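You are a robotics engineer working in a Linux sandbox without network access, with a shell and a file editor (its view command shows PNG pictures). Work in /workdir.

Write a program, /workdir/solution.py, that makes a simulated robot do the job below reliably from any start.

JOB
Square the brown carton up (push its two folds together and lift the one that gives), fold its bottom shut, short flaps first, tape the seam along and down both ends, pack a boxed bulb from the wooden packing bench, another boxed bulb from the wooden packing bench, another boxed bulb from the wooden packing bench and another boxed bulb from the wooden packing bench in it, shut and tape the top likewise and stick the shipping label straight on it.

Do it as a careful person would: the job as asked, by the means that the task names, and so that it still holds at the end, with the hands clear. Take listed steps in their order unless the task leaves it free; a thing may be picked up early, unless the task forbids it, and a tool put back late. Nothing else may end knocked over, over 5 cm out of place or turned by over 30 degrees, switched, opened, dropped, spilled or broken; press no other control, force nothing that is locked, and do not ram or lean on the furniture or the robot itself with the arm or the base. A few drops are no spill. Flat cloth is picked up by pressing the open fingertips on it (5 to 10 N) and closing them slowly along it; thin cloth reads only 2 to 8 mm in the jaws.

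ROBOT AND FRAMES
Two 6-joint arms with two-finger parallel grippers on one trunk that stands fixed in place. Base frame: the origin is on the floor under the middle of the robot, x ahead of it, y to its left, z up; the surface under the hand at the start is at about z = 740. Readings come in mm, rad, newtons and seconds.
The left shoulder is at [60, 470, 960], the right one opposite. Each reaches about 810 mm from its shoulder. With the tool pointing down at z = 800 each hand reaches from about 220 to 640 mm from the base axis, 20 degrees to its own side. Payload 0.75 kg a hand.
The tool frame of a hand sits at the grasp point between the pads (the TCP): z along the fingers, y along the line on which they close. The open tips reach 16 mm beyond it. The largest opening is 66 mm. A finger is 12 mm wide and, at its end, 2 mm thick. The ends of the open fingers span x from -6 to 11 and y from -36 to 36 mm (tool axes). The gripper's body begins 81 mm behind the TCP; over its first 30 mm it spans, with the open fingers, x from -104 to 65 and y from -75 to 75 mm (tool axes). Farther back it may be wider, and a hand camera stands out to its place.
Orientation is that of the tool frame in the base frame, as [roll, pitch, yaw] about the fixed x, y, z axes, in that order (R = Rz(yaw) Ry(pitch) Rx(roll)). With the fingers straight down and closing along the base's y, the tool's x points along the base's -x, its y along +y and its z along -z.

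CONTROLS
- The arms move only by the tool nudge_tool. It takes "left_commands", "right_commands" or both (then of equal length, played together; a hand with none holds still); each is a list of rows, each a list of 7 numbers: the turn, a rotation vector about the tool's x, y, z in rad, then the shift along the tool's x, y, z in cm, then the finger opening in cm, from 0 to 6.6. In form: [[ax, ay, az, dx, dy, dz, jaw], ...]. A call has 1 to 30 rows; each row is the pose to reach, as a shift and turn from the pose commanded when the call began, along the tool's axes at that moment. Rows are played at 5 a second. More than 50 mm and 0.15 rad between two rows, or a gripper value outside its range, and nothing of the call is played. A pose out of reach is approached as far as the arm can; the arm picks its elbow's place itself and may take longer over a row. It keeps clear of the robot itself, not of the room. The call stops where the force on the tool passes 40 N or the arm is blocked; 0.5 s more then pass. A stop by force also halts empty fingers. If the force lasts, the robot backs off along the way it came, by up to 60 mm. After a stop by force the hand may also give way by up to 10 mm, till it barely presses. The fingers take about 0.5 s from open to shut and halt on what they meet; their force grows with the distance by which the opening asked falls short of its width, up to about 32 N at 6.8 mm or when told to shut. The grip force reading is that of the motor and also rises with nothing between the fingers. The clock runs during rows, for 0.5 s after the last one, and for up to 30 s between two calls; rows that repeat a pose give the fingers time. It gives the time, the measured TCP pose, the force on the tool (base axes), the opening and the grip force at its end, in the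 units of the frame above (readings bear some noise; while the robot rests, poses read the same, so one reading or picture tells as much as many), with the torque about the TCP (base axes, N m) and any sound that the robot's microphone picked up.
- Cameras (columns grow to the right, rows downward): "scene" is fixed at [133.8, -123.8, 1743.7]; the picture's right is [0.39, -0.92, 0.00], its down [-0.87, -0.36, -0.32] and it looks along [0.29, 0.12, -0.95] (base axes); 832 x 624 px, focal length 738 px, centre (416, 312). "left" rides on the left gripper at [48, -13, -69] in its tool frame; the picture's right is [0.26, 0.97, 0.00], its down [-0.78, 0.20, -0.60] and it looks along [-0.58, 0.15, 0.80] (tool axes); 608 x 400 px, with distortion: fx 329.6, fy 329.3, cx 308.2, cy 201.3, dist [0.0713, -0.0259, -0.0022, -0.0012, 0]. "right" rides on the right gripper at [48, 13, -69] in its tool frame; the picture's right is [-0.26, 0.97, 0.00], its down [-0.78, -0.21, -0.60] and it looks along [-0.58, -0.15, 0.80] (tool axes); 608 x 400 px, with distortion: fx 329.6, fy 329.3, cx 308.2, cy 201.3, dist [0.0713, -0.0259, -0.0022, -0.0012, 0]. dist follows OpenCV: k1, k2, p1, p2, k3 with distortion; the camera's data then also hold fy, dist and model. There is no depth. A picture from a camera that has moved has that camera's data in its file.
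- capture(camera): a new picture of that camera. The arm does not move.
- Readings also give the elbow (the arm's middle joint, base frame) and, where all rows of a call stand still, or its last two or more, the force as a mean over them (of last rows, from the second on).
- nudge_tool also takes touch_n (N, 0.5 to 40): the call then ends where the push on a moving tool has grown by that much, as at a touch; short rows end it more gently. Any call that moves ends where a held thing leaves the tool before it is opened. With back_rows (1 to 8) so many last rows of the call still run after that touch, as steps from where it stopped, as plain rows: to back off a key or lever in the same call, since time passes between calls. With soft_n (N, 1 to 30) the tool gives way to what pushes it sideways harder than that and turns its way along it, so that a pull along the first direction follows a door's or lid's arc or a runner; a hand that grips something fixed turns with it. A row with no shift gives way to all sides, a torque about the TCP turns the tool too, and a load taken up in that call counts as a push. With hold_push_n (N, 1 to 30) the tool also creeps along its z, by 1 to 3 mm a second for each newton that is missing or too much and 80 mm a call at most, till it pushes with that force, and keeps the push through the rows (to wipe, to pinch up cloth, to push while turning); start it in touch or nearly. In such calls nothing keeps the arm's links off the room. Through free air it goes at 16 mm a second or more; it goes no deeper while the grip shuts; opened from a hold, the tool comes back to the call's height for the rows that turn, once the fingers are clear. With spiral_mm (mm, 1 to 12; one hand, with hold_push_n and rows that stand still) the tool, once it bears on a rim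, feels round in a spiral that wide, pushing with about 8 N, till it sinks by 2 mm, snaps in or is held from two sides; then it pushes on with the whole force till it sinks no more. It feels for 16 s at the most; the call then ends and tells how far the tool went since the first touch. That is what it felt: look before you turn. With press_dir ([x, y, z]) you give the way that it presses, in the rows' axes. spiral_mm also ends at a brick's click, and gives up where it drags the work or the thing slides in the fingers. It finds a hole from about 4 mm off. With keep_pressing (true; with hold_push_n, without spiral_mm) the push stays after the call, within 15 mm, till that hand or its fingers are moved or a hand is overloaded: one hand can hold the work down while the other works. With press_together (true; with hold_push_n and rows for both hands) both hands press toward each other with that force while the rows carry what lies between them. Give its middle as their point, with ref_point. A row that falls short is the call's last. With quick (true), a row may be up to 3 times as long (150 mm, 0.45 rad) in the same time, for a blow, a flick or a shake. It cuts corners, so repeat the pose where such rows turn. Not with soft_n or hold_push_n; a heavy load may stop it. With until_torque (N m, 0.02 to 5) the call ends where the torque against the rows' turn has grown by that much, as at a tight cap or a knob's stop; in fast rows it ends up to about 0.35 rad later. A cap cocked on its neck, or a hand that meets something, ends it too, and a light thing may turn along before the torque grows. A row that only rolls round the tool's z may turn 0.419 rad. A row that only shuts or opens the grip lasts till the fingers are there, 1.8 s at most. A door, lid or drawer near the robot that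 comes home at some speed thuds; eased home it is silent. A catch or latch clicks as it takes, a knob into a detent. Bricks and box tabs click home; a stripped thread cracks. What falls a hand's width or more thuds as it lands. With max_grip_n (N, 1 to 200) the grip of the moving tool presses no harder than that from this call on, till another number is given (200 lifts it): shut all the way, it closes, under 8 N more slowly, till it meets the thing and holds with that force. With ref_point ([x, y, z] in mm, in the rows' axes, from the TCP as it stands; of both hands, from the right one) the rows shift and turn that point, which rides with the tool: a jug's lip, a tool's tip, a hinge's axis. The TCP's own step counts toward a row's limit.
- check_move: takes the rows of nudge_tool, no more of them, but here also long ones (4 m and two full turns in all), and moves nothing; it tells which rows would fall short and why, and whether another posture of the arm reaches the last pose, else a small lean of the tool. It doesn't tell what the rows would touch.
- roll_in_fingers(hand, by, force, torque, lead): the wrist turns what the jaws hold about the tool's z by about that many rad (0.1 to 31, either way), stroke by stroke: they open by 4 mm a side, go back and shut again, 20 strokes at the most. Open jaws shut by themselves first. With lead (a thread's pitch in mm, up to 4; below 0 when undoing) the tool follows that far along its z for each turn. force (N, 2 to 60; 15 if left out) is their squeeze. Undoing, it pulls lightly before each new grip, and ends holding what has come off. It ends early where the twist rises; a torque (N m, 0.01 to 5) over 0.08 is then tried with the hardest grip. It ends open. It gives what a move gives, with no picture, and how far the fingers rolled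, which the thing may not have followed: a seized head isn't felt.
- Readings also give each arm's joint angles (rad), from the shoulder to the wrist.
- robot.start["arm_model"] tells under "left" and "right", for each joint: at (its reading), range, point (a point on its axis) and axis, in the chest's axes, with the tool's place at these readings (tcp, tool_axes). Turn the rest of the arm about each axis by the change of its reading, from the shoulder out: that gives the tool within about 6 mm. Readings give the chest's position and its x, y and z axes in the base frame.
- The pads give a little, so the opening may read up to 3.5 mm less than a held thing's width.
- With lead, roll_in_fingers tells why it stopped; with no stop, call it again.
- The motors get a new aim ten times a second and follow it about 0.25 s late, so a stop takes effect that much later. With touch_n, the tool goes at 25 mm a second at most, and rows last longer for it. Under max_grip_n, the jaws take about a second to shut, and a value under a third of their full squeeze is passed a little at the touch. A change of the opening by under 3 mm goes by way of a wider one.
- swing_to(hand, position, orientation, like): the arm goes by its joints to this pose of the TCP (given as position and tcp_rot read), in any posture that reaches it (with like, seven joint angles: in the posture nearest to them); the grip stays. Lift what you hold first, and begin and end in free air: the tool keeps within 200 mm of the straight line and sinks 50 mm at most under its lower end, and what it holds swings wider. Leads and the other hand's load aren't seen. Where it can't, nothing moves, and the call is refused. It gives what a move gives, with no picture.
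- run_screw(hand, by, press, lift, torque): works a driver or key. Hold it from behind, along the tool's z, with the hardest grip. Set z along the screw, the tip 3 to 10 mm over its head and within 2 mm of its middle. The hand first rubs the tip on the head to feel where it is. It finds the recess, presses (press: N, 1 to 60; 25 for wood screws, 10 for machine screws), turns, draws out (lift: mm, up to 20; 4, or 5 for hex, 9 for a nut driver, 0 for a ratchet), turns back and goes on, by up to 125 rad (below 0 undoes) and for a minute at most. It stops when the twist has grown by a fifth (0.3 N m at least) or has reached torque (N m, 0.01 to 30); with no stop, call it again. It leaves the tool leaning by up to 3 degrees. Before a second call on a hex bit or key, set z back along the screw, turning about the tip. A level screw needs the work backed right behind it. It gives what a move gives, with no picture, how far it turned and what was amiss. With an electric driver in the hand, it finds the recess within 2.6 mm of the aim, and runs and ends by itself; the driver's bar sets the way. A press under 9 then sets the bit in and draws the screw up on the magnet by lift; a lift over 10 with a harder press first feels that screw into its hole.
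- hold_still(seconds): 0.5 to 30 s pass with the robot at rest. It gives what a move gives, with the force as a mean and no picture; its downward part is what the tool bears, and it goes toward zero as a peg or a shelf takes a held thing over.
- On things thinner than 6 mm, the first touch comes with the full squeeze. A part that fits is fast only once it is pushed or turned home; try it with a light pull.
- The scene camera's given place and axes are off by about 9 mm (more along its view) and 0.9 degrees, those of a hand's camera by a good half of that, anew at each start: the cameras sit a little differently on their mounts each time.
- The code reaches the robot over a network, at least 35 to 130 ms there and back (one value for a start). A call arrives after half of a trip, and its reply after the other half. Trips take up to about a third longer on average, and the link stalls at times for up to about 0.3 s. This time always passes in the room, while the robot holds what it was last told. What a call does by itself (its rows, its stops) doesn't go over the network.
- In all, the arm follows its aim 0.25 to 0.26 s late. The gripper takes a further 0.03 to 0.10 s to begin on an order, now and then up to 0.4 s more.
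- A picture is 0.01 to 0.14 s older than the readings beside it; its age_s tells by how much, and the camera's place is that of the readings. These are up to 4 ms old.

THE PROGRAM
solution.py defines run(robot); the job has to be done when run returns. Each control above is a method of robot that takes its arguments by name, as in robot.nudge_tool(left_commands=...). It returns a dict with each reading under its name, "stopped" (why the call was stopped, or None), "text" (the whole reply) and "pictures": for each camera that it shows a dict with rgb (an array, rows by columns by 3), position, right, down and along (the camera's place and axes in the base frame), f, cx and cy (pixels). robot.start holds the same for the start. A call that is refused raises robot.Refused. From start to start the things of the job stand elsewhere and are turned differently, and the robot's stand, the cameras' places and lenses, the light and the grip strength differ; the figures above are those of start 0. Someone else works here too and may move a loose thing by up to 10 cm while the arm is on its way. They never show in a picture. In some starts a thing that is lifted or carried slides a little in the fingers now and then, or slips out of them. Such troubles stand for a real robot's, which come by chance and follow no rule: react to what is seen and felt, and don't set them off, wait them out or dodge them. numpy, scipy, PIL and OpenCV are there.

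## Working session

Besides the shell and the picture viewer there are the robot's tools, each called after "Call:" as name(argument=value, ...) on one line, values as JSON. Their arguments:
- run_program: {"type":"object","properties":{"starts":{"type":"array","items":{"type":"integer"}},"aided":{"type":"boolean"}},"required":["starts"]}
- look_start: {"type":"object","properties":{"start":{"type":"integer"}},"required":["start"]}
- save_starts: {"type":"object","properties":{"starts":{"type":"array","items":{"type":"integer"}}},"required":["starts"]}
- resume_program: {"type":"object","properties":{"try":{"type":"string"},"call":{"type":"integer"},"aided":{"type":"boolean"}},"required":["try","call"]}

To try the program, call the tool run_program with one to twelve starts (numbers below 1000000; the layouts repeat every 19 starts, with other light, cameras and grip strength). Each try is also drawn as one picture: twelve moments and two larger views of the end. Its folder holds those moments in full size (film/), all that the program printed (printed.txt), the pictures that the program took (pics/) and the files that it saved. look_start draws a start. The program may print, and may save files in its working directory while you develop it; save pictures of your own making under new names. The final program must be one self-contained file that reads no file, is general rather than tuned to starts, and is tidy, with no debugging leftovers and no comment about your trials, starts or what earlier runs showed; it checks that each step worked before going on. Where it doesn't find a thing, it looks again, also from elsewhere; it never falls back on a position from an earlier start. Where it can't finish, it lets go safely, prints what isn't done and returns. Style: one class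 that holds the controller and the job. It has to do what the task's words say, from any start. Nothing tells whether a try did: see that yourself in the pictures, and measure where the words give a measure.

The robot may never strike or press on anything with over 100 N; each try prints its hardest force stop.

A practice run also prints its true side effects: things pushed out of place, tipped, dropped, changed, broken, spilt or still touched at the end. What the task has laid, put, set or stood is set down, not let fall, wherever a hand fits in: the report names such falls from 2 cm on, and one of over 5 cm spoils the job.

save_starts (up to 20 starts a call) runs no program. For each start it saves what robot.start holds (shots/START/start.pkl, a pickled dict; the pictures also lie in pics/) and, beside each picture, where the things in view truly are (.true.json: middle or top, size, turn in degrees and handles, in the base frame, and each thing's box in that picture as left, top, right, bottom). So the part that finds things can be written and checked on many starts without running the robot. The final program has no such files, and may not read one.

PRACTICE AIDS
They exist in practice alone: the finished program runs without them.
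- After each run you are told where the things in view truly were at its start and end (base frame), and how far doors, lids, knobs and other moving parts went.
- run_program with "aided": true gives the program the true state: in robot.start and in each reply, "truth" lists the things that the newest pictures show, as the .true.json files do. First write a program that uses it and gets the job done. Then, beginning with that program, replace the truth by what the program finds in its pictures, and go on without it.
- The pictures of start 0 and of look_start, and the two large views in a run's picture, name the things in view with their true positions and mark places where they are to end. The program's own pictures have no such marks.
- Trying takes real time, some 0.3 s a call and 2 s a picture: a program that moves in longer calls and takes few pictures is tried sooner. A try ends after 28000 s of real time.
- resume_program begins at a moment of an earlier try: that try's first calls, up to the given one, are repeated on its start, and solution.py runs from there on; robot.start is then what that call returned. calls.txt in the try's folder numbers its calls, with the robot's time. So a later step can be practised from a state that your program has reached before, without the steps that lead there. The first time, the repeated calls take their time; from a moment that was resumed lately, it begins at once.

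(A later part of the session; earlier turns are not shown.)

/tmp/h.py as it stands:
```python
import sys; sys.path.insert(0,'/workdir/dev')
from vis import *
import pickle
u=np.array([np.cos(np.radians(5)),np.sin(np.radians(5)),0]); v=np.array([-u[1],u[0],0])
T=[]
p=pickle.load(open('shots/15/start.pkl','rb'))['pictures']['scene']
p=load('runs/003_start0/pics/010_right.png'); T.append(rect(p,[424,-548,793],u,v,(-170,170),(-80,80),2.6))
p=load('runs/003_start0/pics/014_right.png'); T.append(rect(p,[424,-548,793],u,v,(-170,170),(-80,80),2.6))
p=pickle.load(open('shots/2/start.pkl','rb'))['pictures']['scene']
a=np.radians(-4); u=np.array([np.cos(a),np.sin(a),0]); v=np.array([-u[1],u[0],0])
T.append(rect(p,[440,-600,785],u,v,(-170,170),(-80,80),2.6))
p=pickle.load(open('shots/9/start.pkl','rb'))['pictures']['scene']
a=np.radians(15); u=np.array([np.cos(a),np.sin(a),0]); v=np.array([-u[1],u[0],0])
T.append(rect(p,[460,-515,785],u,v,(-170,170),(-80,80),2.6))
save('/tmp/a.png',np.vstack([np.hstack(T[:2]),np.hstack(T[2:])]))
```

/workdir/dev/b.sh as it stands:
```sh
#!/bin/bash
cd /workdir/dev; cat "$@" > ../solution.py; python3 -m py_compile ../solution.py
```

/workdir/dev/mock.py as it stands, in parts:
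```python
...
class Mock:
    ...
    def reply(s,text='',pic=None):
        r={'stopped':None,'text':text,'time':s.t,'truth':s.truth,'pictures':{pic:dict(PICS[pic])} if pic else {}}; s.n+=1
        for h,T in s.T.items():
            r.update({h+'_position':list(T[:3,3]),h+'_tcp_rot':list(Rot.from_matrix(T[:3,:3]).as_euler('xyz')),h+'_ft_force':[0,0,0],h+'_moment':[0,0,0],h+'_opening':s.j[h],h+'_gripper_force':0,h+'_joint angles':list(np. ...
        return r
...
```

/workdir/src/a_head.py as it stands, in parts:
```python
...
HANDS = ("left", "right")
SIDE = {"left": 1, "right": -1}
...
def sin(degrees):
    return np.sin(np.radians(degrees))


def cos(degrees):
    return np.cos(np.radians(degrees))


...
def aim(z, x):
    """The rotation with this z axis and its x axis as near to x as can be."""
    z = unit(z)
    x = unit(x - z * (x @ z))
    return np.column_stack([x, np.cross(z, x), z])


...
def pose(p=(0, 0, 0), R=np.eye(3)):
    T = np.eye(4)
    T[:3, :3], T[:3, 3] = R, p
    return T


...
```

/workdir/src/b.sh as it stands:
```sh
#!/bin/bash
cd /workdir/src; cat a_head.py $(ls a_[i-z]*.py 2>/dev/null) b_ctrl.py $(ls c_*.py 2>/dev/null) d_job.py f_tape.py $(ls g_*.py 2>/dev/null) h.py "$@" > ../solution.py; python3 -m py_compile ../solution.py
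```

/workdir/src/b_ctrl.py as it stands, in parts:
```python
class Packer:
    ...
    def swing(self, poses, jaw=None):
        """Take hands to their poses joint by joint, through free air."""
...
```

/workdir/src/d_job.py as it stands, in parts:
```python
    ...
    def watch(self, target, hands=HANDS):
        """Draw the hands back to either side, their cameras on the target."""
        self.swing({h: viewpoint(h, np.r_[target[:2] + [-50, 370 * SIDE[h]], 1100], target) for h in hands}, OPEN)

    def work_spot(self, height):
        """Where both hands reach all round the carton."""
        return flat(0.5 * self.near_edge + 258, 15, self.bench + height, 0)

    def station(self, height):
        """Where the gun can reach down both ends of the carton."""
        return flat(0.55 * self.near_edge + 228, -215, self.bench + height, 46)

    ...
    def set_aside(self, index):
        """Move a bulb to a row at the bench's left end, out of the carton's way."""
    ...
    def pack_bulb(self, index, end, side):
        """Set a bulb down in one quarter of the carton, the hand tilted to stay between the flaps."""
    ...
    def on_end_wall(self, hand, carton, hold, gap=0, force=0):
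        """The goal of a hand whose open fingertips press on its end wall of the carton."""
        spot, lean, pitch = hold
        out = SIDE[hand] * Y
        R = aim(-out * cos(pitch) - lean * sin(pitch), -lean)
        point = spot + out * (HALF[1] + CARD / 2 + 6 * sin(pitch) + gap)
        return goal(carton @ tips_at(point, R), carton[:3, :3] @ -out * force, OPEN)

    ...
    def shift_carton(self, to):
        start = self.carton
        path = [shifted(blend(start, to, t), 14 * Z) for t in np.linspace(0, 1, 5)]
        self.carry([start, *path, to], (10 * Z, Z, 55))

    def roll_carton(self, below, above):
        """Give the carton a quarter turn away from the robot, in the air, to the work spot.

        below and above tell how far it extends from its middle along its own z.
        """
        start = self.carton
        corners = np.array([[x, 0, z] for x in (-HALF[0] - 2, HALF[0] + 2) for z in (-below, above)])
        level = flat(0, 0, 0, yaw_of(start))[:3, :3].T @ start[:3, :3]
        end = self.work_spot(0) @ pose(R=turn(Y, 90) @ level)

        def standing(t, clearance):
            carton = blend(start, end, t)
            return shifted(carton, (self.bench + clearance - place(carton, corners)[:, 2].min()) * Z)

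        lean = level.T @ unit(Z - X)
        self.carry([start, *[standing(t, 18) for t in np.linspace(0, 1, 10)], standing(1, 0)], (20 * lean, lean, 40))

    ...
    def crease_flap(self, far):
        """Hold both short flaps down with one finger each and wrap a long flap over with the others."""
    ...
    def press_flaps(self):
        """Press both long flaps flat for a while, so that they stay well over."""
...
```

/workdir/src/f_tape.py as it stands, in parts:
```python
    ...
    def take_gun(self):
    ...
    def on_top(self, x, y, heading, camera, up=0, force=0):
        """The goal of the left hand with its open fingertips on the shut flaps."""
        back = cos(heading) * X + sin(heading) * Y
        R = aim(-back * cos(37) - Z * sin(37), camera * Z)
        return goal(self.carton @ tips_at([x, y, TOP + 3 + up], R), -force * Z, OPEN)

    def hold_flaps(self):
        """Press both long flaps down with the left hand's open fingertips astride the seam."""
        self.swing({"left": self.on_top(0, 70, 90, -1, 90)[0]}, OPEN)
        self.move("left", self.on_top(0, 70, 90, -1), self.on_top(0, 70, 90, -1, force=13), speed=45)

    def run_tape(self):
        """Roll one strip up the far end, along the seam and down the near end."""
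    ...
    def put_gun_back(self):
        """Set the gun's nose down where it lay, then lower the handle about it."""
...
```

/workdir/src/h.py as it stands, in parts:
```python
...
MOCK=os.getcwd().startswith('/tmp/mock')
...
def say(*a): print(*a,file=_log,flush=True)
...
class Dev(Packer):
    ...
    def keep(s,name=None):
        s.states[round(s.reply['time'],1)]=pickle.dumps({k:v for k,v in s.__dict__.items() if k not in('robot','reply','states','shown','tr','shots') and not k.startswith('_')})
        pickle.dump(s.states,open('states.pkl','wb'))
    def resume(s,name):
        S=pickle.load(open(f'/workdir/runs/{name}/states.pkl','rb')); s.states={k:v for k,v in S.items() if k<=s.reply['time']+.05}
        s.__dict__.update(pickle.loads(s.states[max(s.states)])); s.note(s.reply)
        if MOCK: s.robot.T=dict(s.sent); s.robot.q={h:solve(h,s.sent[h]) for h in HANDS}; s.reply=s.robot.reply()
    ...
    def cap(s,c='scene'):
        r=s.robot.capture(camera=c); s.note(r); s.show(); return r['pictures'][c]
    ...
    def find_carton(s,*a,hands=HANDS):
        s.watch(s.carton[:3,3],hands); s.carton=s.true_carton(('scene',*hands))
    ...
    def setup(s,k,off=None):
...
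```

```bash
cd /workdir/src; cat f_tape.py h.py t1.py; cat ../dev/mock.py
```

```text
    # ------------------------------------------------------------------ the tape gun

    def gun_arc(self, hang):
        """Tool poses that raise the lying gun's handle about its nose, and then lift it off.

        The hand is twisted a little against the handle where the wrist would be at its stop.
        """
        nose = pose([ROLLER_RADIUS, 0, -29])
        guns = [self.gun @ nose @ pose(R=turn(Y, angle)) @ inverse(nose) for angle in np.linspace(0, hang, 8)]
        points = [place(gun, place(self.held, 9 * Z)) + 9 * Z for gun in guns]
        for twist in sorted(range(-14, 15), key=abs):
            R = (self.gun @ gun_grasp(0))[:3, :3] @ turn(Z, twist)
            arc = [pose(p, R) for p in (*points, points[-1] + 50 * Z)]
            angles = [solve("right", T, 0.07) for T in arc]
            if all(q is not None for q in angles) and np.ptp([q[5] for q in angles]) < 1:
                return arc
        raise Mishap("the tape gun is out of reach")

    def take_gun(self):
        self.held = gun_grasp(GUN_HANG)
        arc = self.gun_arc(GUN_HANG)
        self.swing({"right": shifted(arc[0], 130 * Z)}, jaw=50)
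        self.move("right", arc[0], speed=80)
        self.grip("right", 0)
        self.load["right"] = GUN_WEIGHT / 2, np.zeros(3)
        self.move("right", *arc[1:-1], speed=80)
        self.load["right"] = GUN_WEIGHT, place(inverse(self.held), GUN_MASS_CENTRE)
        self.move("right", arc[-1], speed=80)

    def roller(self, y, z, lean, force=(0, 0), play=0):
        """The goal that has the roller at (y, z) in the carton's middle plane, pushing with force.

        A push turns the handle to one end of its play (-1 or 1), so the hand turns ahead by as much.
        """
        gun = self.carton @ pose([0, y, z], aim(-X, -Y * cos(lean) - Z * sin(lean)))
        T, wrench, jaw = goal(gun @ self.held, self.carton[:3, 1:3] @ force, point=gun[:3, 3])
        return pose(T[:3, 3], turn(gun[:3, 2], HANDLE_PLAY * play) @ T[:3, :3]), wrench, jaw

    def on_top(self, x, y, heading, camera, up=0, force=0):
        """The goal of the left hand with its open fingertips on the shut flaps."""
        back = cos(heading) * X + sin(heading) * Y
        R = aim(-back * cos(37) - Z * sin(37), camera * Z)
        return goal(self.carton @ tips_at([x, y, TOP + 3 + up], R), -force * Z, OPEN)

    def hold_flaps(self):
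        """Press both long flaps down with the left hand's open fingertips astride the seam."""
        self.swing({"left": self.on_top(0, 70, 90, -1, 90)[0]}, OPEN)
        self.move("left", self.on_top(0, 70, 90, -1), self.on_top(0, 70, 90, -1, force=13), speed=45)

    def run_tape(self):
        """Roll one strip up the far end, along the seam and down the near end."""
        end, low, r = HALF[1] + CARD / 2, TOP - TAPE_LEG, ROLLER_RADIUS
        on_far, on_top, on_near = ((WALL_PRESS, 0), -1), ((0, -TOP_PRESS), -1), ((-WALL_PRESS, 0), 1)

        def roll(*waypoints, speed=25, spin=0.15):
            self.move("right", *[self.roller(*waypoint) for waypoint in waypoints], speed=speed, spin=spin)

        self.held = gun_grasp(GUN_HANG - 10)
        self.swing({"right": self.roller(-end - 35, TOP - 15, 88)[0]})
        self.measure_gun()
        roll((-end - 25, low, 92), speed=60)
        roll((-end - r, low, 92), (-end - r, low, 92, *on_far))
        self.check()
        roll((-end - r, TOP - 14, 90, *on_far), (-end - r, TOP - 2, 80, *on_far))
        self.check()
        roll((-end - r + 2, TOP + 8, 76, (4.5, -0.5), -1), (-end - 3, TOP + r + 2, 74, (1, -1), -1),
             (-end + 8, TOP + r + 1, 74, (1, -2), -1), speed=10)
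        self.check()
        roll((-end + 9, TOP + r, 74, *on_top), speed=8)
        self.check(1)
        roll((-70, TOP + r, 74, *on_top), speed=35)
        self.move("left", self.on_top(0, 70, 90, -1), self.on_top(0, 70, 90, -1, 50), speed=60)
        self.swing({"left": self.on_top(68, 92, 35, 1, 40)[0]})
        self.move("left", self.on_top(56, 74, 35, 1, 15), speed=80)
        self.move("left", self.on_top(56, 74, 35, 1), self.on_top(56, 74, 35, 1, force=12), speed=30)
        self.check(1)
        roll((end - 10, TOP + r, 72, *on_top), speed=35)
        self.check(1)
        roll((end, TOP + r, 72, *on_top), (end + 6, TOP + r - 2, 72, (0, -4), -1), speed=8)
        self.check()
        roll((end + r + 3, TOP + 2, 70, (0, 0), -1), (end + r + 4, TOP - 2, 56, (0, 0), 0.3), speed=30, spin=0.25)
        self.check()
        roll((end + r, TOP - 5, 54, (-1, 0), 0.6), (end + r, TOP - 5, 54, *on_near), speed=15)
        self.check()
        roll((end + r, TOP - 23, 42, *on_near), (end + r, low, 40, *on_near))
        self.check()
        roll((end + r, low, 60, (-4.5, 0), 1), spin=0.2)
        self.check()
        roll((end + r + 12, low, 62), (end + r + 10, TOP + r + 12, 76), speed=50, spin=0.3)
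        self.move("left", self.on_top(56, 74, 35, 1), self.on_top(56, 74, 35, 1, 60), speed=60)
        self.park("left")
        roll((-end - 35, TOP + r + 20, 76), speed=150)

    def put_gun_back(self):
        """Set the gun's nose down where it lay, then lower the handle about it."""
        arc = self.gun_arc(np.degrees(np.arctan2(self.held[0, 2], -self.held[2, 2])))
        self.swing({"right": arc[-1]})
        self.move("right", arc[-2], speed=50)
        self.load["right"] = GUN_WEIGHT / 2, np.zeros(3)
        self.move("right", *arc[-3::-1], speed=70)
        self.load["right"] = None
        self.grip("right", 50)
        self.move("right", shifted(arc[0], 130 * Z), speed=100)

# ======================= development harness =======================
import pickle, os, sys, traceback
np.set_printoptions(precision=2,suppress=True,linewidth=200)
MOCK=os.getcwd().startswith('/tmp/mock')
_log=sys.stdout if MOCK else open('log.txt','w')
def say(*a): print(*a,file=_log,flush=True)
def f0(v): return '['+' '.join(str(int(round(float(x)))) for x in v)+']'
def hand_points(j):
    P=[]
    for z in (16,0,-25,-50,-80):
        for s in (1,-1):
            for x in (-6,min(6+(16-z)*.34,30)): P.append([x,s*(j/2+2+min((16-z)*.42,25)),z])
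    P+=[[x,y,z] for x in (-35,35) for y in (-75,-35,0,35,75) for z in (-81,-105)]
    P+=[[x,y,z] for x in (-104,-70) for y in (-25,25) for z in (-95,-135)]+[[65,y,z] for y in (-30,30) for z in (-69,-120)]
    P+=[[35*cos(a),35*sin(a),z] for a in range(0,360,60) for z in (-150,-200,-235)]
    return np.array(P)
def boxdist(T,half,P):
    d=np.abs(place(inverse(T),P))-half
    return (np.linalg.norm(np.maximum(d,0),axis=1)+np.minimum(d.max(1),0)).min()
class Dev(Packer):
    QUIET=False; WATCH=('brown carton','shipping label'); AIDED=False
    def __init__(s,robot):
        super().__init__(robot); s.truth={}; s.shown={}; s.states={}; s.tr=[]; s.note(robot.start); s.calls=0
    def keep(s,name=None):
        s.states[round(s.reply['time'],1)]=pickle.dumps({k:v for k,v in s.__dict__.items() if k not in('robot','reply','states','shown','tr','shots') and not k.startswith('_')})
        pickle.dump(s.states,open('states.pkl','wb'))
    def resume(s,name):
        S=pickle.load(open(f'/workdir/runs/{name}/states.pkl','rb')); s.states={k:v for k,v in S.items() if k<=s.reply['time']+.05}
        s.__dict__.update(pickle.loads(s.states[max(s.states)])); s.note(s.reply)
        if MOCK: s.robot.T=dict(s.sent); s.robot.q={h:solve(h,s.sent[h]) for h in HANDS}; s.reply=s.robot.reply()
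    def note(s,r):
        s.tr=r.get('truth',[])
        for t in s.tr:
            if t['name']!='boxed bulb': s.truth[t['name'].replace('brown carton ','')]=t
    def show(s):
        o=[]
        for t in s.tr:
            n=t['name'].replace('brown carton ','')
            if 'now' in t: o.append(f"{''.join(w[0] for w in n.split())}={t['now']:.0f}")
            elif n in s.WATCH: o.append(f"{n.split()[-1]}{f0(t['centre'])}y{t['yaw']:.0f}t{t['tilt']}")
        key=lambda x:x.split('=')[0].split('[')[0]; o=[x.replace('=-0','=0') for x in sorted(o)]
        new=[x for x in o if s.shown.get(key(x))!=x and key(x) not in('rw','bw')]; s.shown.update({key(x):x for x in o})
        if new and not MOCK: say('   T:',' '.join(new))
    def obstacles(s):
        e=getattr(s,'near_edge',240)
        o={'plat':(pose([0,0,800]),[160,420,90])}
        if hasattr(s,'label'):
            o['feeder']=(s.label@pose([14,0,-38]),[72,60,38]); o['leaflet']=(pose([e+305+50+5,-190+s.dy,873],turn(Y,19.7)),[5,210,143])
            fn=[f.name for f in traceback.extract_stack()]
            if 'swing' in fn or 'square' in fn or 'carry' in fn:
                for k,b in enumerate(s.bulbs): o[f'bulb{k}']=(b,BULB)
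                if s.load['right'] is None: o['roll']=(s.gun@pose([-101,60,0]),[50,50,29]); o['handle']=(s.gun@pose([-231,34,0]),[64,11,14])
            if 'swing' in fn and hasattr(s,'carton'): o['carton']=(s.carton,[82,122,getattr(s,'ext',136)])
        return o
    def play(s,steps,**kw):
        for h in steps[0]:
            for i,st in enumerate(steps):
                if solve(h,st[h][0]) is None: say('UNREACHABLE',h,i,len(steps),f0(st[h][0][:3,3]),st[h][0][:3,2],'wrist',np.linalg.norm(place(st[h][0],-200*Z)-[60,470*SIDE[h],960]).round()); break
        if MOCK:
            o=[]
            for h in steps[0]:
                Q=np.array([solve(h,st[h][0]) for st in steps if solve(h,st[h][0]) is not None]).reshape(-1,6)
                if len(Q) and (np.abs(np.diff(Q,axis=0)).max(initial=0)>.5 or (Q-JOINT_LOW).min()<.06 or (JOINT_HIGH-Q).min()<.06 or Q[:,4].min()<.15 or Q[:,2].min()<.45): o.append(f'{h} joints {Q.min(0)} {Q.max(0)}')
                P=np.vstack([place(st[h][0],hand_points(st[h][2] if st[h][2] is not None else s.jaw[h])) for st in steps])
                for n,(T,half) in s.obstacles().items():
                    d=boxdist(T,np.array(half),P)
                    if d<10: o.append(f'{h} {n} {d:.0f}')
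            if len(steps[0])==2 or True:
                d=min(np.linalg.norm(place(st.get('left',s.target['left'])[0],hand_points(66))[:,None]-place(st.get('right',s.target['right'])[0],hand_points(66)),axis=2).min() for st in steps)
                if d<35: o.append(f'hands {d:.0f}')
            if o: say('  !',s.where(),'; '.join(o))
        return super().play(steps,**kw)
    def where(s):
        st=[f for f in traceback.extract_stack() if f.name not in('play','follow','move','together','send','swing','where','note_state','grip','<module>','run','_run_code')]
        return f'{st[-1].name}:{st[-1].lineno}' if st else ''
    def send(s,rows,options):
        ok=super().send(rows,options); L=s.reply; s.note(L)
        if not MOCK and not (s.QUIET and ok):
            say(f"t{L['time']:.1f} {s.where()} "+' | '.join(f"{h[0]} {f0(s.tool(h)[:3,3])} e{f0(s.tool(h)[:3,3]-s.aimed(h)[:3,3])} F{f0(L[h+'_ft_force'])} j{L[h+'_opening']}" for h in rows[0]))
            s.show()
        if L['stopped']: say('   STOP',L['stopped'][:120])
        for l in L['text'].split('\n'):
            if l and l!=L["stopped"] and not l.startswith(('left_','right_','time','chest','left joints allow','right joints allow','stops so far')): say('   >>',l[:200])
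        s.keep(); return ok
    def cap(s,c='scene'):
        r=s.robot.capture(camera=c); s.note(r); s.show(); return r['pictures'][c]
    def true_carton(s,caps=('scene',)):
        if MOCK: return s.carton
        W={}
        for c in caps:
            s.cap(c); W.update({t['name']:t for t in s.tr if t['name'].endswith(' wall')})
        obs=np.array([t[k] for t in W.values() for k in ('centre','pivot') if k in t]); C=s.carton
        M=np.array([[x,y,0] for x in (-80,0,80) for y in (-120,0,120) if x or y],float)
        mk=lambda x:pose(C[:3,3]+[x[0],x[1],0],turn(Z,x[2])@C[:3,:3])
        f=lambda x:np.linalg.norm(obs[:,None]-place(mk(x),M),axis=2).min(1)
        r=min((least_squares(f,[a,b,0]) for a in (-40,0,40) for b in (-40,0,40)),key=lambda r:r.cost+1e-3*np.abs(r.x).sum())
        if len(caps)>1: say('   carton',f0(mk(r.x)[:3,3]),round(yaw_of(mk(r.x)),1),'moved',r.x.round(1),'z',obs[:,2].mean().round(1),'res',f(r.x).max().round(1),list(n.split()[2] for n in W))
        return mk(r.x)
    def find_carton(s,*a,hands=HANDS):
        s.watch(s.carton[:3,3],hands); s.carton=s.true_carton(('scene',*hands))
    def note_state(s):
        if not MOCK: say('  ',s.where(),' | '.join(f"{h[0]} e{f0(s.tool(h)[:3,3]-s.aimed(h)[:3,3])} F{f0(s.reply[h+'_ft_force'])} j{s.opening(h)}" for h in HANDS)); s.cap()
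    def view(s,h,eye,target): s.swing({h:viewpoint(h,np.array(eye,float),np.array(target,float))},OPEN); return s.cap(h)
    def setup(s,k,off=None):
        L={}; exec(open('/workdir/dev/layouts.py').read().replace("__name__=='__main__'","0"),L); o,b=L['things'](k)
        lw=o.get('left wall',o.get('back wall')); yaw=np.degrees(np.arctan2(-lw['axis'][1],-lw['axis'][0]))
        s.blank=flat(*lw['centre'][:2],740,yaw)@pose([0,-120 if 'left wall' in o else 80,0]); s.bench=740
        s.bulbs=[flat(*t['centre'],t['yaw']) for t in b]; t=o['shipping label']; s.label=flat(*t['centre'],t['yaw']+90)
        dx,dy=SHIFT.get(k,(0,0)); s.near_edge=240+dx; s.left_end=330+dy; s.dy=dy
        s.gun=flat(424+dx,-548+dy,769,5)@pose([142,-51,0])
        if off: s.offset={h:np.array(v)/1e3 for h,v in zip(HANDS,off)}
        for h in HANDS: s.synchronise(h)
    def true_gun(s):
        t=s.truth['red tape gun']; T=s.tool('right')
        mk=lambda x:pose(x[3:],turn(X,x[2])@turn(Z,x[1])@gun_grasp(x[0])[:3,:3])
        def f(x):
            G=T@inverse(mk(x))
            return np.r_[place(G,[-142,51,0])-t['centre'],place(G,HANDLE)-t['handles'][0],np.degrees(np.arccos(G[2,2]))-t['tilt'],x[2]*.3,(x[4]-33)*.2]
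        r=least_squares(f,[70,0,0,-220,34,0])
        return mk(r.x),r.x
    def measure_gun(s):
        if MOCK: return
        s.cap(); s.held,x=s.true_gun(); say('   gun in hand',x)
    def check(s,top=0):
        if MOCK: return
        B=s.true_carton(); H,x=s.true_gun(); G=inverse(B)@s.tool('right')@inverse(H)
        say('   c',f0(place(inverse(s.carton),B[:3,3])),round(yaw_of(B)-yaw_of(s.carton),1),'roller',f0(G[:3,3]),'hang,pry,twist',f0(x[:3]),'at',f0(H[:3,3]),'lean',round(np.degrees(np.arctan2(-G[2,0],-G[1,0]))))
        if top and G[2,3]<62: raise Mishap('roller not on top')
SHIFT={10:(0,100),1:(50,-50),5:(50,50),14:(50,50),8:(50,65),13:(50,37),3:(50,50),11:(50,50),2:(30,-50),16:(30,-30),17:(30,-30),12:(30,20),9:(30,20)}
HANDLE=np.array([-236,34,0])
def run(robot):
    s=Dev(robot)
    try: go(s)
    except Mishap as e: say('ABORT',e); say(traceback.format_exc()[-600:]); print('ABORT',e)
def go(s):
    k=int(os.environ.get('K',10)); s.QUIET=True
    s.setup(k,None if MOCK else ([14,3,1,-45,-2,-21],[-10,0,0,19,9,-3]))
    s.watch(np.array([400,0,760.]))
    for c in (*HANDS,'scene'): s.cap(c)
    for i in np.argsort([-b[1,3] for b in s.bulbs]): s.set_aside(i)
    s.watch(s.blank[:3,3])
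    for c in (*HANDS,'scene'): s.cap(c)
    say('== square',s.reply['time']); s.square(); s.find_carton()
    say('== tip',s.reply['time']); s.roll_carton(136,136); s.find_carton()
    say('== shut',s.reply['time'])
    for far in (-1,1): s.crease_flap(far); s.find_carton()
    s.press_flaps(); s.ext=100; s.find_carton()
    if not MOCK: return
    s.shift_carton(s.station(136)); s.find_carton(); s.hold_flaps(); s.take_gun(); s.ext=58; s.run_tape(); s.put_gun_back(); s.find_carton()
    s.shift_carton(s.work_spot(136)); s.find_carton()
    s.roll_carton(136,58); s.ext=136; s.find_carton(); s.roll_carton(136,58); s.carton=s.work_spot(58); s.find_carton()
    s.spread_flaps(); s.find_carton()
    for i,(e,sd) in enumerate(((-1,1),(-1,-1),(1,1),(1,-1))): s.pack_bulb(i,e,sd); s.bulbs[i]=pose()
    s.find_carton()
    for far in (-1,1): s.crease_flap(far); s.find_carton()
    s.press_flaps(); s.ext=100; s.find_carton()
    s.shift_carton(s.station(58)); s.find_carton(); s.hold_flaps(); s.take_gun(); s.ext=58; s.run_tape(); s.put_gun_back(); s.find_carton()
# kinematic stand-in: python3 mock.py [start | run:time]
import sys,pickle,os,json,copy,numpy as np
from scipy.spatial.transform import Rotation as Rot
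L={}; exec(open('/workdir/dev/lib.py').read().replace("_log=open(","_log=None and open("),L); pose,ik,fk=L['pose'],L['ik'],L['fk']
class Mock:
    class Refused(Exception): pass
    def __init__(s,st,truth):
        s.start=st; st['truth']=s.truth=truth; s.t=st['time']; s.n=0
        s.T={h:pose(st[h+'_position'],Rot.from_euler('xyz',st[h+'_tcp_rot']).as_matrix()) for h in('left','right')}
        s.q={h:np.delete(st[h+'_joint angles'],2) for h in s.T}; s.j={h:st[h+'_opening'] for h in s.T}
    def reply(s,text='',pic=None):
        r={'stopped':None,'text':text,'time':s.t,'truth':s.truth,'pictures':{pic:dict(PICS[pic])} if pic else {}}; s.n+=1
        for h,T in s.T.items():
            r.update({h+'_position':list(T[:3,3]),h+'_tcp_rot':list(Rot.from_matrix(T[:3,:3]).as_euler('xyz')),h+'_ft_force':[0,0,0],h+'_moment':[0,0,0],h+'_opening':s.j[h],h+'_gripper_force':0,h+'_joint angles':list(np.insert(s.q[h],2,0))})
        return r
    def nudge_tool(s,left_commands=None,right_commands=None,**kw):
        text=''; json.dumps([left_commands,right_commands,kw])
        assert not(left_commands and right_commands) or len(left_commands)==len(right_commands)
        for h,rows in (('left',left_commands),('right',right_commands)):
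            if not rows: continue
            assert len(rows)<=30; T0=s.T[h]
            for i,r in enumerate(rows):
                T=T0@pose(np.array(r[3:6])*10,Rot.from_rotvec(r[:3]).as_matrix()); D=L['inv'](s.T[h])@T
                assert np.linalg.norm(D[:3,3])<=50 and np.linalg.norm(L['rotvec'](D[:3,:3]))<=.15 and 0<=r[6]<=6.6,(h,i,D,r)
                qs=ik(h,T); q=min(qs,key=lambda q:np.abs(q-s.q[h]).max()) if qs else None
                if q is None or np.abs(q-s.q[h]).max()>.9: print('MOCK',h,'out of reach',i,T[:3,3].round(),s.q[h].round(2),q); text=h+' hand out of reach'; break
                s.T[h]=T; s.q[h]=q; s.lim=kw.get('max_grip_n',getattr(s,'lim',200)); s.j[h]=max(r[6]*10,47.7*(s.lim==8 and h=='left'))
        s.t+=.2*len(left_commands or right_commands)+.6
        return s.reply(text)
    def swing_to(s,hand,position,orientation,like=None):
        T=pose(position,Rot.from_euler('xyz',orientation).as_matrix()); ref=np.delete(like,2) if like is not None else s.q[hand]
        s.q[hand]=min(ik(hand,T),key=lambda q:np.abs(q-ref).sum()); s.T[hand]=T; s.t+=3; return s.reply()
    def capture(s,camera): return s.reply(pic=camera)
    def hold_still(s,seconds): s.t+=seconds; return s.reply()
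a=sys.argv[1] if len(sys.argv)>1 else '10'
k=a if a.isdigit() else '10'
st=pickle.load(open(f'/workdir/shots/{k}/start.pkl','rb')); PICS=st['pictures']
truth=json.load(open(f'/workdir/shots/{k}/pics/000_scene.true.json'))['things']
if '@' in a: st['time']=float(a[1:])
if ':' in a:
    import glob
    run,t=a.split(':'); rec=pickle.load(open(glob.glob(f'/workdir/runs/{run}_*/rec.pkl')[0],'rb'))
    r=[x for x in (y[1] for y in rec) if x['time']<=float(t)+.1][-1]; st=dict(r,pictures=PICS); truth=r.get('truth',[])
os.makedirs('/tmp/mock',exist_ok=True); os.chdir('/tmp/mock')
G={'__name__':'s'}; exec(compile(open('/workdir/solution.py').read(),'solution.py','exec'),G)
m=Mock(st,truth); G['run'](m); print('mock done',m.n,'calls',round(m.t-st['time']),'s')
```

```bash
cd /workdir/src; python3 - <<'E'
s=open('d_job.py').read()
s=s.replace("""        spot, lean, pitch = hold
        out = SIDE[hand] * Y
        R = aim(-out * cos(pitch) - lean * sin(pitch), -lean)""","""        spot, lean, pitch, camera = hold
        out = SIDE[hand] * Y
        R = aim(-out * cos(pitch) - lean * sin(pitch), camera * lean)""")
s=s.replace("(10 * Z, Z, 55))","(10 * Z, Z, 55, -1))")
s=s.replace("(20 * lean, lean, 40))","(15 * lean, lean, 45, 1))")
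open('d_job.py','w').write(s)
E
./b.sh t1.py; python3 ../dev/mock.py 10 2>&1 | tail -60; cat t2.py; cat ../dev/layouts.py; python3 ../dev/layouts.py
```

```text
== square 86.80000000000001
== tip 140.4
== shut 169.4
  ! run_tape:641 left carton -13
  ! spread_flaps:562 hands 29
  ! carry:468 left plat -4
  ! carry:469 left plat -15
  ! carry:470 left plat -18
  ! run_tape:641 left carton -8
mock done 294 calls 866 s
def go(s):
    s.held=gun_grasp(75); rec=[]
    def mv(h,*g,**k): rec.extend((h,x[0] if isinstance(x,tuple) else x) for x in g)
    s.move=mv; s.swing=lambda d,**k:rec.extend(d.items()); s.carton=np.eye(4); s.park=lambda *a:0; s.run_tape()
    rec+=[('left',s.on_top(0,70,90,-1,80)[0])]+[(h,s.on_end_wall(h,pose([0,0,70]),(10*Z,Z,55),35)[0]) for h in HANDS]
    GP=np.array([[-101+53*cos(a),60.5+53*sin(a),z] for a in range(0,360,30) for z in (-28,28)])
    for edge in (240,265,290):
      for y in (-200,-215,-230):
        R=[]
        for x in [round(.55*edge+228)]:
            for yaw in range(36,56,2):
                m={}; B=flat(x,y,876,yaw)
                for h in HANDS:
                    d=[600-np.linalg.norm(place(B@T,-199.7*Z)-[60,470*SIDE[h],960]) for g,T in rec if g==h]; m[h+str(np.argmin(d))]=min(d)
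                P=np.vstack([np.vstack([place(flat(x,y,z,yaw)@T,hand_points(22)),place(flat(x,y,z,yaw)@T@inverse(s.held),GP)]) for g,T in rec[:3] for z in (876,796)])
                m['leaf']=np.maximum(edge+305+(P[:,2]-740)*.358-P[:,0],P[:,2]-1005).min()
                C=place(B,[[a,b,0] for a in(-82,82) for b in (-122,122)]); m['foot']=C[:,0].min()-edge+80
                R.append((min(m.values()),x,yaw,{k:round(v) for k,v in m.items()}))
        R.sort(key=lambda r:-r[0]); print(edge,y,R[0][1:])
import pickle, json, glob, numpy as np, cv2
def things(k):
    out={}; bulbs=[]
    for f in glob.glob(f'/workdir/shots/{k}/pics/*.true.json'):
        T=json.load(open(f)); T=T if isinstance(T,list) else T.get('things',T)
        for t in T:
            if t['name']=='boxed bulb':
                if all(b['centre']!=t['centre'] for b in bulbs): bulbs.append(t)
            else: out[t['name'].replace('brown carton ','')]=t
    return out,bulbs
if __name__=='__main__':
    S=.3; W,H=int(1300*S),int(620*S); im=np.full((H*5,W*4,3),255,'u1')
    for k in range(19):
        o,b=things(k); t0=im[(k//4)*H:(k//4+1)*H,(k%4)*W:(k%4+1)*W]
        def px(p): return np.int32(np.stack([(500-p[...,1])*S,(820-p[...,0])*S],-1))
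        def box(c,sz,yaw,col):
            a=np.radians(yaw); u=np.array([np.cos(a),np.sin(a)]); v=np.array([-u[1],u[0]])
            P=np.array([np.array(c[:2])+u*i*sz[0]/2+v*j*sz[1]/2 for i,j in((1,1),(1,-1),(-1,-1),(-1,1))]); cv2.polylines(t0,[px(P)],True,col,1,cv2.LINE_AA)
        for y in range(-800,501,100): cv2.line(t0,tuple(px(np.array([200,y]))),tuple(px(np.array([820,y]))),(225,225,225) if y else (150,150,150))
        for x in range(200,801,100): cv2.line(t0,tuple(px(np.array([x,-800]))),tuple(px(np.array([x,500]))),(225,225,225))
        lw=o.get('left wall',o.get('back wall')); yaw=np.degrees(np.arctan2(-lw['axis'][1],-lw['axis'][0]))-90
        u=np.array([np.cos(np.radians(yaw)),np.sin(np.radians(yaw))]); c=np.array(lw['centre'][:2])+(120 if 'left wall' in o else -80)*u
        box(c,(400,272),yaw,(0,90,160))
        for t in b: box(t['centre'],t['size'],t['yaw'],(0,160,0))
        for n,col in(('label feeder',(90,0,0)),('carton leaflet',(0,0,0)),('red tape gun',(0,0,255)),('shipping label',(200,100,0))):
            if n in o: box(o[n]['centre'],o[n]['size'],o[n]['yaw'],col)
        cv2.putText(t0,str(k),(3,14),0,.5,(0,0,0))
        g=o.get('red tape gun',{}); print(k,'carton',c.round(),round(yaw),'leaf',o.get('carton leaflet',{}).get('centre'),o.get('carton leaflet',{}).get('yaw'),'gun',g.get('centre'),g.get('yaw'),'feeder',o.get('label feeder',{}).get('centre'),o.get('label feeder',{}).get('yaw'),len(b))
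    cv2.imwrite('/tmp/m.png',im)
0 carton [ 390. -220.] -90 leaf [642.0, -190.0, 873.0] -90.0 gun None None feeder [601.0, 115.0, 777.0] -90.0 4
1 carton [ 447. -308.] -88 leaf [692.0, -240.0, 873.0] -90.0 gun None None feeder None None 4
2 carton [ 403. -310.] -100 leaf None None gun None None feeder [634.0, 73.0, 777.0] -104.0 4
3 carton [ 425. -177.] -97 leaf None None gun None None feeder [688.0, 197.0, 777.0] -77.0 4
4 carton [ 390. -220.] -90 leaf [642.0, -190.0, 873.0] -90.0 gun None None feeder None None 4
5 carton [ 406. -176.] -107 leaf [692.0, -140.0, 873.0] -90.0 gun None None feeder None None 4
6 carton [ 385. -278.] -84 leaf None None gun None None feeder None None 4
7 carton [ 373. -204.] -103 leaf [647.0, -188.0, 873.0] -90.0 gun None None feeder None None 4
8 carton [ 396. -188.] -82 leaf [694.0, -125.0, 873.0] -90.0 gun None None feeder None None 4
9 carton [ 422. -183.] -78 leaf None None gun None None feeder [615.0, 141.0, 777.0] -89.0 4
10 carton [ 390. -120.] -90 leaf None None gun None None feeder [601.0, 215.0, 777.0] -90.0 4
11 carton [ 387. -199.] -74 leaf None None gun None None feeder [671.0, 212.0, 777.0] -98.0 4
12 carton [ 383. -236.] -74 leaf None None gun None None feeder [655.0, 134.0, 777.0] -91.0 4
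13 carton [ 404. -196.] -80 leaf [692.0, -153.0, 873.0] -92.0 gun None None feeder None None 4
14 carton [ 440. -170.] -90 leaf None None gun None None feeder [651.0, 165.0, 777.0] -90.0 4
15 carton [ 390. -220.] -90 leaf None None gun None None feeder [601.0, 115.0, 777.0] -90.0 4
16 carton [ 430. -307.] -80 leaf None None gun None None feeder [655.0, 109.0, 777.0] -67.0 4
17 carton [ 390. -273.] -99 leaf None None gun None None feeder None None 4
18 carton [ 390. -220.] -90 leaf None None gun None None feeder [601.0, 115.0, 777.0] -90.0 4
```

```bash
cd /workdir/src; python3 - <<'E'
s=open('d_job.py').read()
s=s.replace("(10 * Z, Z, 55, -1))","(32 * Z, Z, 62, -1))")
open('d_job.py','w').write(s)
s=open('f_tape.py').read()
s=s.replace("""self.on_top(0, 70, 90, -1, 50), speed=60)
        self.swing({"left": self.on_top(68, 92, 35, 1, 40)[0]})""","""self.on_top(0, 80, 90, -1, 75), speed=60)
        self.swing({"left": self.on_top(68, 92, 35, 1, 65)[0]})""")
open('f_tape.py','w').write(s)
E
cat > t1.py <<'E'
RESUME=None; UNTIL='tape1'
def go(s):
    k=int(os.environ.get('K',10)); s.QUIET=True
    def aside():
        s.watch(np.array([400,0,760.]))
        for c in (*HANDS,'scene'): s.cap(c)
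        for i in np.argsort([-b[1,3] for b in s.bulbs]): s.set_aside(i)
        s.watch(s.blank[:3,3])
        for c in (*HANDS,'scene'): s.cap(c)
    def tape(): s.hold_flaps(); s.take_gun(); s.ext=58; s.run_tape(); s.put_gun_back()
    def press(): s.press_flaps(); s.ext=100
    def roll2(): s.roll_carton(136,58); s.ext=136
    def roll3(): s.roll_carton(136,58); s.carton=s.work_spot(58)
    def pack(i):
        e,sd=((-1,1),(-1,-1),(1,1),(1,-1))[i]; s.pack_bulb(i,e,sd); s.bulbs[i]=pose()
    steps=dict(aside=aside,square=s.square,tip=lambda:s.roll_carton(136,136),near1=lambda:s.crease_flap(-1),far1=lambda:s.crease_flap(1),press1=press,
        shift1=lambda:s.shift_carton(s.station(136)),tape1=tape,back=lambda:s.shift_carton(s.work_spot(136)),roll2=roll2,roll3=roll3,spread=s.spread_flaps,
        **{f'pack{i}':(lambda i=i:pack(i)) for i in range(4)},near2=lambda:s.crease_flap(-1),far2=lambda:s.crease_flap(1),press2=press,shift2=lambda:s.shift_carton(s.station(58)),tape2=tape)
    if RESUME and not MOCK: s.resume(RESUME)
    else: s.setup(k,None if MOCK else ([14,3,1,-45,-2,-21],[-10,0,0,19,9,-3])); s.step='aside'
    for n in list(steps)[list(steps).index(s.step):]:
        s.step=n; s.keep(); say('==',n,round(s.reply['time'],1)); steps[n]()
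        if n!='aside': s.find_carton()
        if n==UNTIL and not MOCK: break
    s.step=(list(steps)+['end'])[list(steps).index(n)+1]; s.keep()
E
sed -i "s/UNTIL='tape1'/UNTIL='press1'/" t1.py
./b.sh t1.py; for K in 10 1 2 5 9 14 16; do echo K=$K; K=$K python3 ../dev/mock.py 10 2>&1 | grep -v '^==' | tail -22; done
```

```text
K=10
  ! run_tape:641 left carton 8
  ! spread_flaps:562 hands 29
  ! carry:469 left plat 7
  ! carry:470 left plat 3
  ! run_tape:641 left carton 6
mock done 301 calls 900 s
K=1
ABORT a bulb is out of reach
~~~~^^
  File "solution.py", line 813, in aside
    for i in np.argsort([-b[1,3] for b in s.bulbs]): s.set_aside(i)
                                                     ~~~~~~~~~~~^^^
  File "solution.py", line 374, in set_aside
    hold = self.pick_bulb(index, [(lean, lean / 2) for lean in range(0, 36, 7)])
  File "solution.py", line 358, in pick_bulb
    grasp, hold = self.bulb_grasps(self.bulbs[index], leans)
                  ~~~~~~~~~~~~~~~~^^^^^^^^^^^^^^^^^^^^^^^^^^
  File "solution.py", line 354, in bulb_grasps
    raise Mishap("a bulb is out of reach")
s.Mishap: a bulb is out of reach

ABORT a bulb is out of reach
mock done 24 calls 43 s
K=2
UNREACHABLE left 3 4 [445 -84 765] [-0.12 -0.66 -0.74] wrist 590.0
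  ! square:431 left joints [ 0.8   1.12  0.67  0.71  0.95 -2.86] [ 0.8   1.19  0.68  0.73  1.   -2.81]
ABORT a pose is out of reach
~~~^^^^^^^^^^^^^^^^^^^^^^^^^^^^^^^^^^^^
  File "solution.py", line 306, in together
    return self.follow([{h: make(h) for h in HANDS} for make in makers], **options)
           ~~~~~~~~~~~^^^^^^^^^^^^^^^^^^^^^^^^^^^^^^^^^^^^^^^^^^^^^^^^^^^^^^^^^^^^^
  File "solution.py", line 299, in follow
    return self.play(steps, **options)
           ~~~~~~~~~^^^^^^^^^^^^^^^^^^
  File "solution.py", line 744, in play
    return super().play(steps,**kw)
           ~~~~~~~~~~~~^^^^^^^^^^^^
  File "solution.py", line 261, in play
    raise Mishap("a pose is out of reach")
s.Mishap: a pose is out of reach

ABORT a pose is out of reach
mock done 50 calls 106 s
K=5
ABORT a pose is out of reach
Traceback (most recent call last):
  File "solution.py", line 805, in run
    try: go(s)
         ~~^^^
  File "solution.py", line 828, in go
    s.step=n; s.keep(); say('==',n,round(s.reply['time'],1)); steps[n]()
                                                              ~~~~~~~~^^
  File "solution.py", line 430, in square
    self.swing({h: folds(lying, 16, up=90)(h)[0] for h in HANDS}, 0)
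    ~~~~~~~~~~^^^^^^^^^^^^^^^^^^^^^^^^^^^^^^^^^^^^^^^^^^^^^^^^^^^^^^
  File "solution.py", line 312, in swing
    raise Mishap("a pose is out of reach")
s.Mishap: a pose is out of reach

ABORT a pose is out of reach
mock done 47 calls 86 s
K=9
ABORT a pose is out of reach
Traceback (most recent call last):
  File "solution.py", line 805, in run
    try: go(s)
         ~~^^^
  File "solution.py", line 828, in go
    s.step=n; s.keep(); say('==',n,round(s.reply['time'],1)); steps[n]()
                                                              ~~~~~~~~^^
  File "solution.py", line 430, in square
    self.swing({h: folds(lying, 16, up=90)(h)[0] for h in HANDS}, 0)
    ~~~~~~~~~~^^^^^^^^^^^^^^^^^^^^^^^^^^^^^^^^^^^^^^^^^^^^^^^^^^^^^^
  File "solution.py", line 312, in swing
    raise Mishap("a pose is out of reach")
s.Mishap: a pose is out of reach

ABORT a pose is out of reach
mock done 47 calls 82 s
K=14
  ! pick_bulb:360 left feeder -7
  ! pick_bulb:361 left feeder 10
ABORT a pose is out of reach
Traceback (most recent call last):
  File "solution.py", line 805, in run
    try: go(s)
         ~~^^^
  File "solution.py", line 828, in go
    s.step=n; s.keep(); say('==',n,round(s.reply['time'],1)); steps[n]()
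                                                              ~~~~~~~~^^
  File "solution.py", line 430, in square
    self.swing({h: folds(lying, 16, up=90)(h)[0] for h in HANDS}, 0)
    ~~~~~~~~~~^^^^^^^^^^^^^^^^^^^^^^^^^^^^^^^^^^^^^^^^^^^^^^^^^^^^^^
  File "solution.py", line 312, in swing
    raise Mishap("a pose is out of reach")
s.Mishap: a pose is out of reach

ABORT a pose is out of reach
mock done 47 calls 79 s
K=16
  ! square:431 right roll -17
  ! square:432 right roll -21
UNREACHABLE left 4 14 [401 -39 753] [ 0.07 -0.67 -0.74] wrist 501.0
  ! square:433 left joints [ 0.65  0.78  1.21  0.87  0.41 -3.02] [0.93 0.99 1.66 1.26 0.59 3.  ]; right roll -5
ABORT a pose is out of reach
^^^^^^^^^^^^^^^^^^^^^^^^^^^^^^^^^^^^^^^
  File "solution.py", line 306, in together
    return self.follow([{h: make(h) for h in HANDS} for make in makers], **options)
           ~~~~~~~~~~~^^^^^^^^^^^^^^^^^^^^^^^^^^^^^^^^^^^^^^^^^^^^^^^^^^^^^^^^^^^^^
  File "solution.py", line 299, in follow
    return self.play(steps, **options)
           ~~~~~~~~~^^^^^^^^^^^^^^^^^^
  File "solution.py", line 744, in play
    return super().play(steps,**kw)
           ~~~~~~~~~~~~^^^^^^^^^^^^
  File "solution.py", line 261, in play
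    raise Mishap("a pose is out of reach")
s.Mishap: a pose is out of reach

ABORT a pose is out of reach
mock done 53 calls 112 s
```

Call:
run_program(starts=[10], aided=true)

```text
start 10: the program ran to its end; ended at 258 s after 111 calls; force stops 0; side effects: none; picture: runs/061_start10/film.png
truly, at the start (base frame, mm): brown carton middle [390.0, -40.0, 742.0], turned -90.0 degrees; boxed bulb middle [467.0, 173.0, 764.0], turned 148.0 degrees; brown carton inside top [340.0, -40.0, 823.0], turned -90.0 degrees; boxed bulb middle [309.0, 265.0, 764.0], turned -4.0 degrees; boxed bulb middle [435.0, 264.0, 764.0], turned 5.0 degrees; boxed bulb middle [303.0, 170.0, 764.0], turned 3.0 degrees; shipping label middle [575.0, 215.0, 815.0], turned -90.0 degrees; brown carton left bottom flap middle [298.0, 0.0, 748.0], turned to 0.0 degrees (shut 90.0, open 0.0); brown carton front bottom flap middle [294.0, -40.0, 742.0], turned to 0.0 degrees (shut 90.0, open 0.0); label feeder middle [601.0, 215.0, 777.0], turned -90.0 degrees; brown carton left wall middle [390.0, 0.0, 748.0], turned to 2.0 degrees (shut 90.0, open 0.0); brown carton back bottom flap middle [294.0, -200.0, 751.0], turned to 0.0 degrees (shut 90.0, open 0.0); brown carton back wall middle [390.0, -200.0, 751.0], turned to 178.0 degrees (shut 90.0, open 0.0); brown carton left top flap middle [482.0, 0.0, 748.0], turned to 0.0 degrees (shut 90.0, open 0.0); brown carton front top flap middle [486.0, -40.0, 742.0], turned to 0.0 degrees (shut 90.0, open 0.0); brown carton back top flap middle [486.0, -200.0, 751.0], turned to 0.0 degrees (shut 90.0, open 0.0)
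truly, at the end (base frame, mm): brown carton middle [384.0, 44.0, 742.0], turned -79.0 degrees; boxed bulb middle [279.0, 377.0, 764.0], turned 90.0 degrees; boxed bulb middle [356.0, 377.0, 764.0], turned 90.0 degrees; boxed bulb middle [433.0, 376.0, 764.0], turned -90.0 degrees; boxed bulb middle [507.0, 375.0, 764.0], turned 91.0 degrees; shipping label middle [575.0, 215.0, 815.0], turned -90.0 degrees; brown carton left top flap middle [456.0, 159.0, 821.0], turned to -1.2 degrees (shut 90.0, open 0.0); brown carton right wall middle [411.0, -98.0, 820.0], turned to 73.7 degrees (shut 90.0, open 0.0); brown carton right bottom flap middle [320.0, -115.0, 820.0], turned to 1.3 degrees (shut 90.0, open 0.0); brown carton left wall middle [365.0, 141.0, 821.0], turned to 73.7 degrees (shut 90.0, open 0.0); brown carton right top flap middle [502.0, -80.0, 820.0], turned to -0.0 degrees (shut 90.0, open 0.0); brown carton back wall middle [392.0, 0.0, 899.0], turned to 106.3 degrees (shut 90.0, open 0.0); brown carton back bottom flap middle [298.0, -18.0, 900.0], turned to -0.7 degrees (shut 90.0, open 0.0); brown carton back top flap middle [487.0, 18.0, 899.0], turned to 0.6 degrees (shut 90.0, open 0.0); red tape gun middle [424.0, -448.0, 769.0], turned 5.0 degrees; brown carton left bottom flap middle [274.0, 124.0, 821.0], turned to 0.0 degrees (shut 90.0, open 0.0)
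truly, parts that move: brown carton left bottom flap turns from 90 (shut) to 0 (open) degrees: 0 at the start, 0 to 0 on the way, 0 at the end; brown carton front bottom flap turns from 90 (shut) to 0 (open) degrees: 0 at the start, 0 to 0.2 on the way, 0.2 at the end; brown carton left wall turns from 90 (shut) to 0 (open) degrees: 2 at the start, 2 to 133.8 on the way, 73.7 at the end; brown carton back bottom flap turns from 90 (shut) to 0 (open) degrees: 0 at the start, -0.9 to 0 on the way, -0.7 at the end; brown carton back wall turns from 90 (shut) to 0 (open) degrees: 178 at the start, 46.2 to 178 on the way, 106.3 at the end; brown carton left top flap turns from 90 (shut) to 0 (open) degrees: 0 at the start, -1.6 to 0 on the way, -1.2 at the end; brown carton front top flap turns from 90 (shut) to 0 (open) degrees: 0 at the start, 0 to 5.5 on the way, 1.2 at the end; brown carton back top flap turns from 90 (shut) to 0 (open) degrees: 0 at the start, 0 to 0.6 on the way, 0.6 at the end
ABORT a pose is out of reach
```

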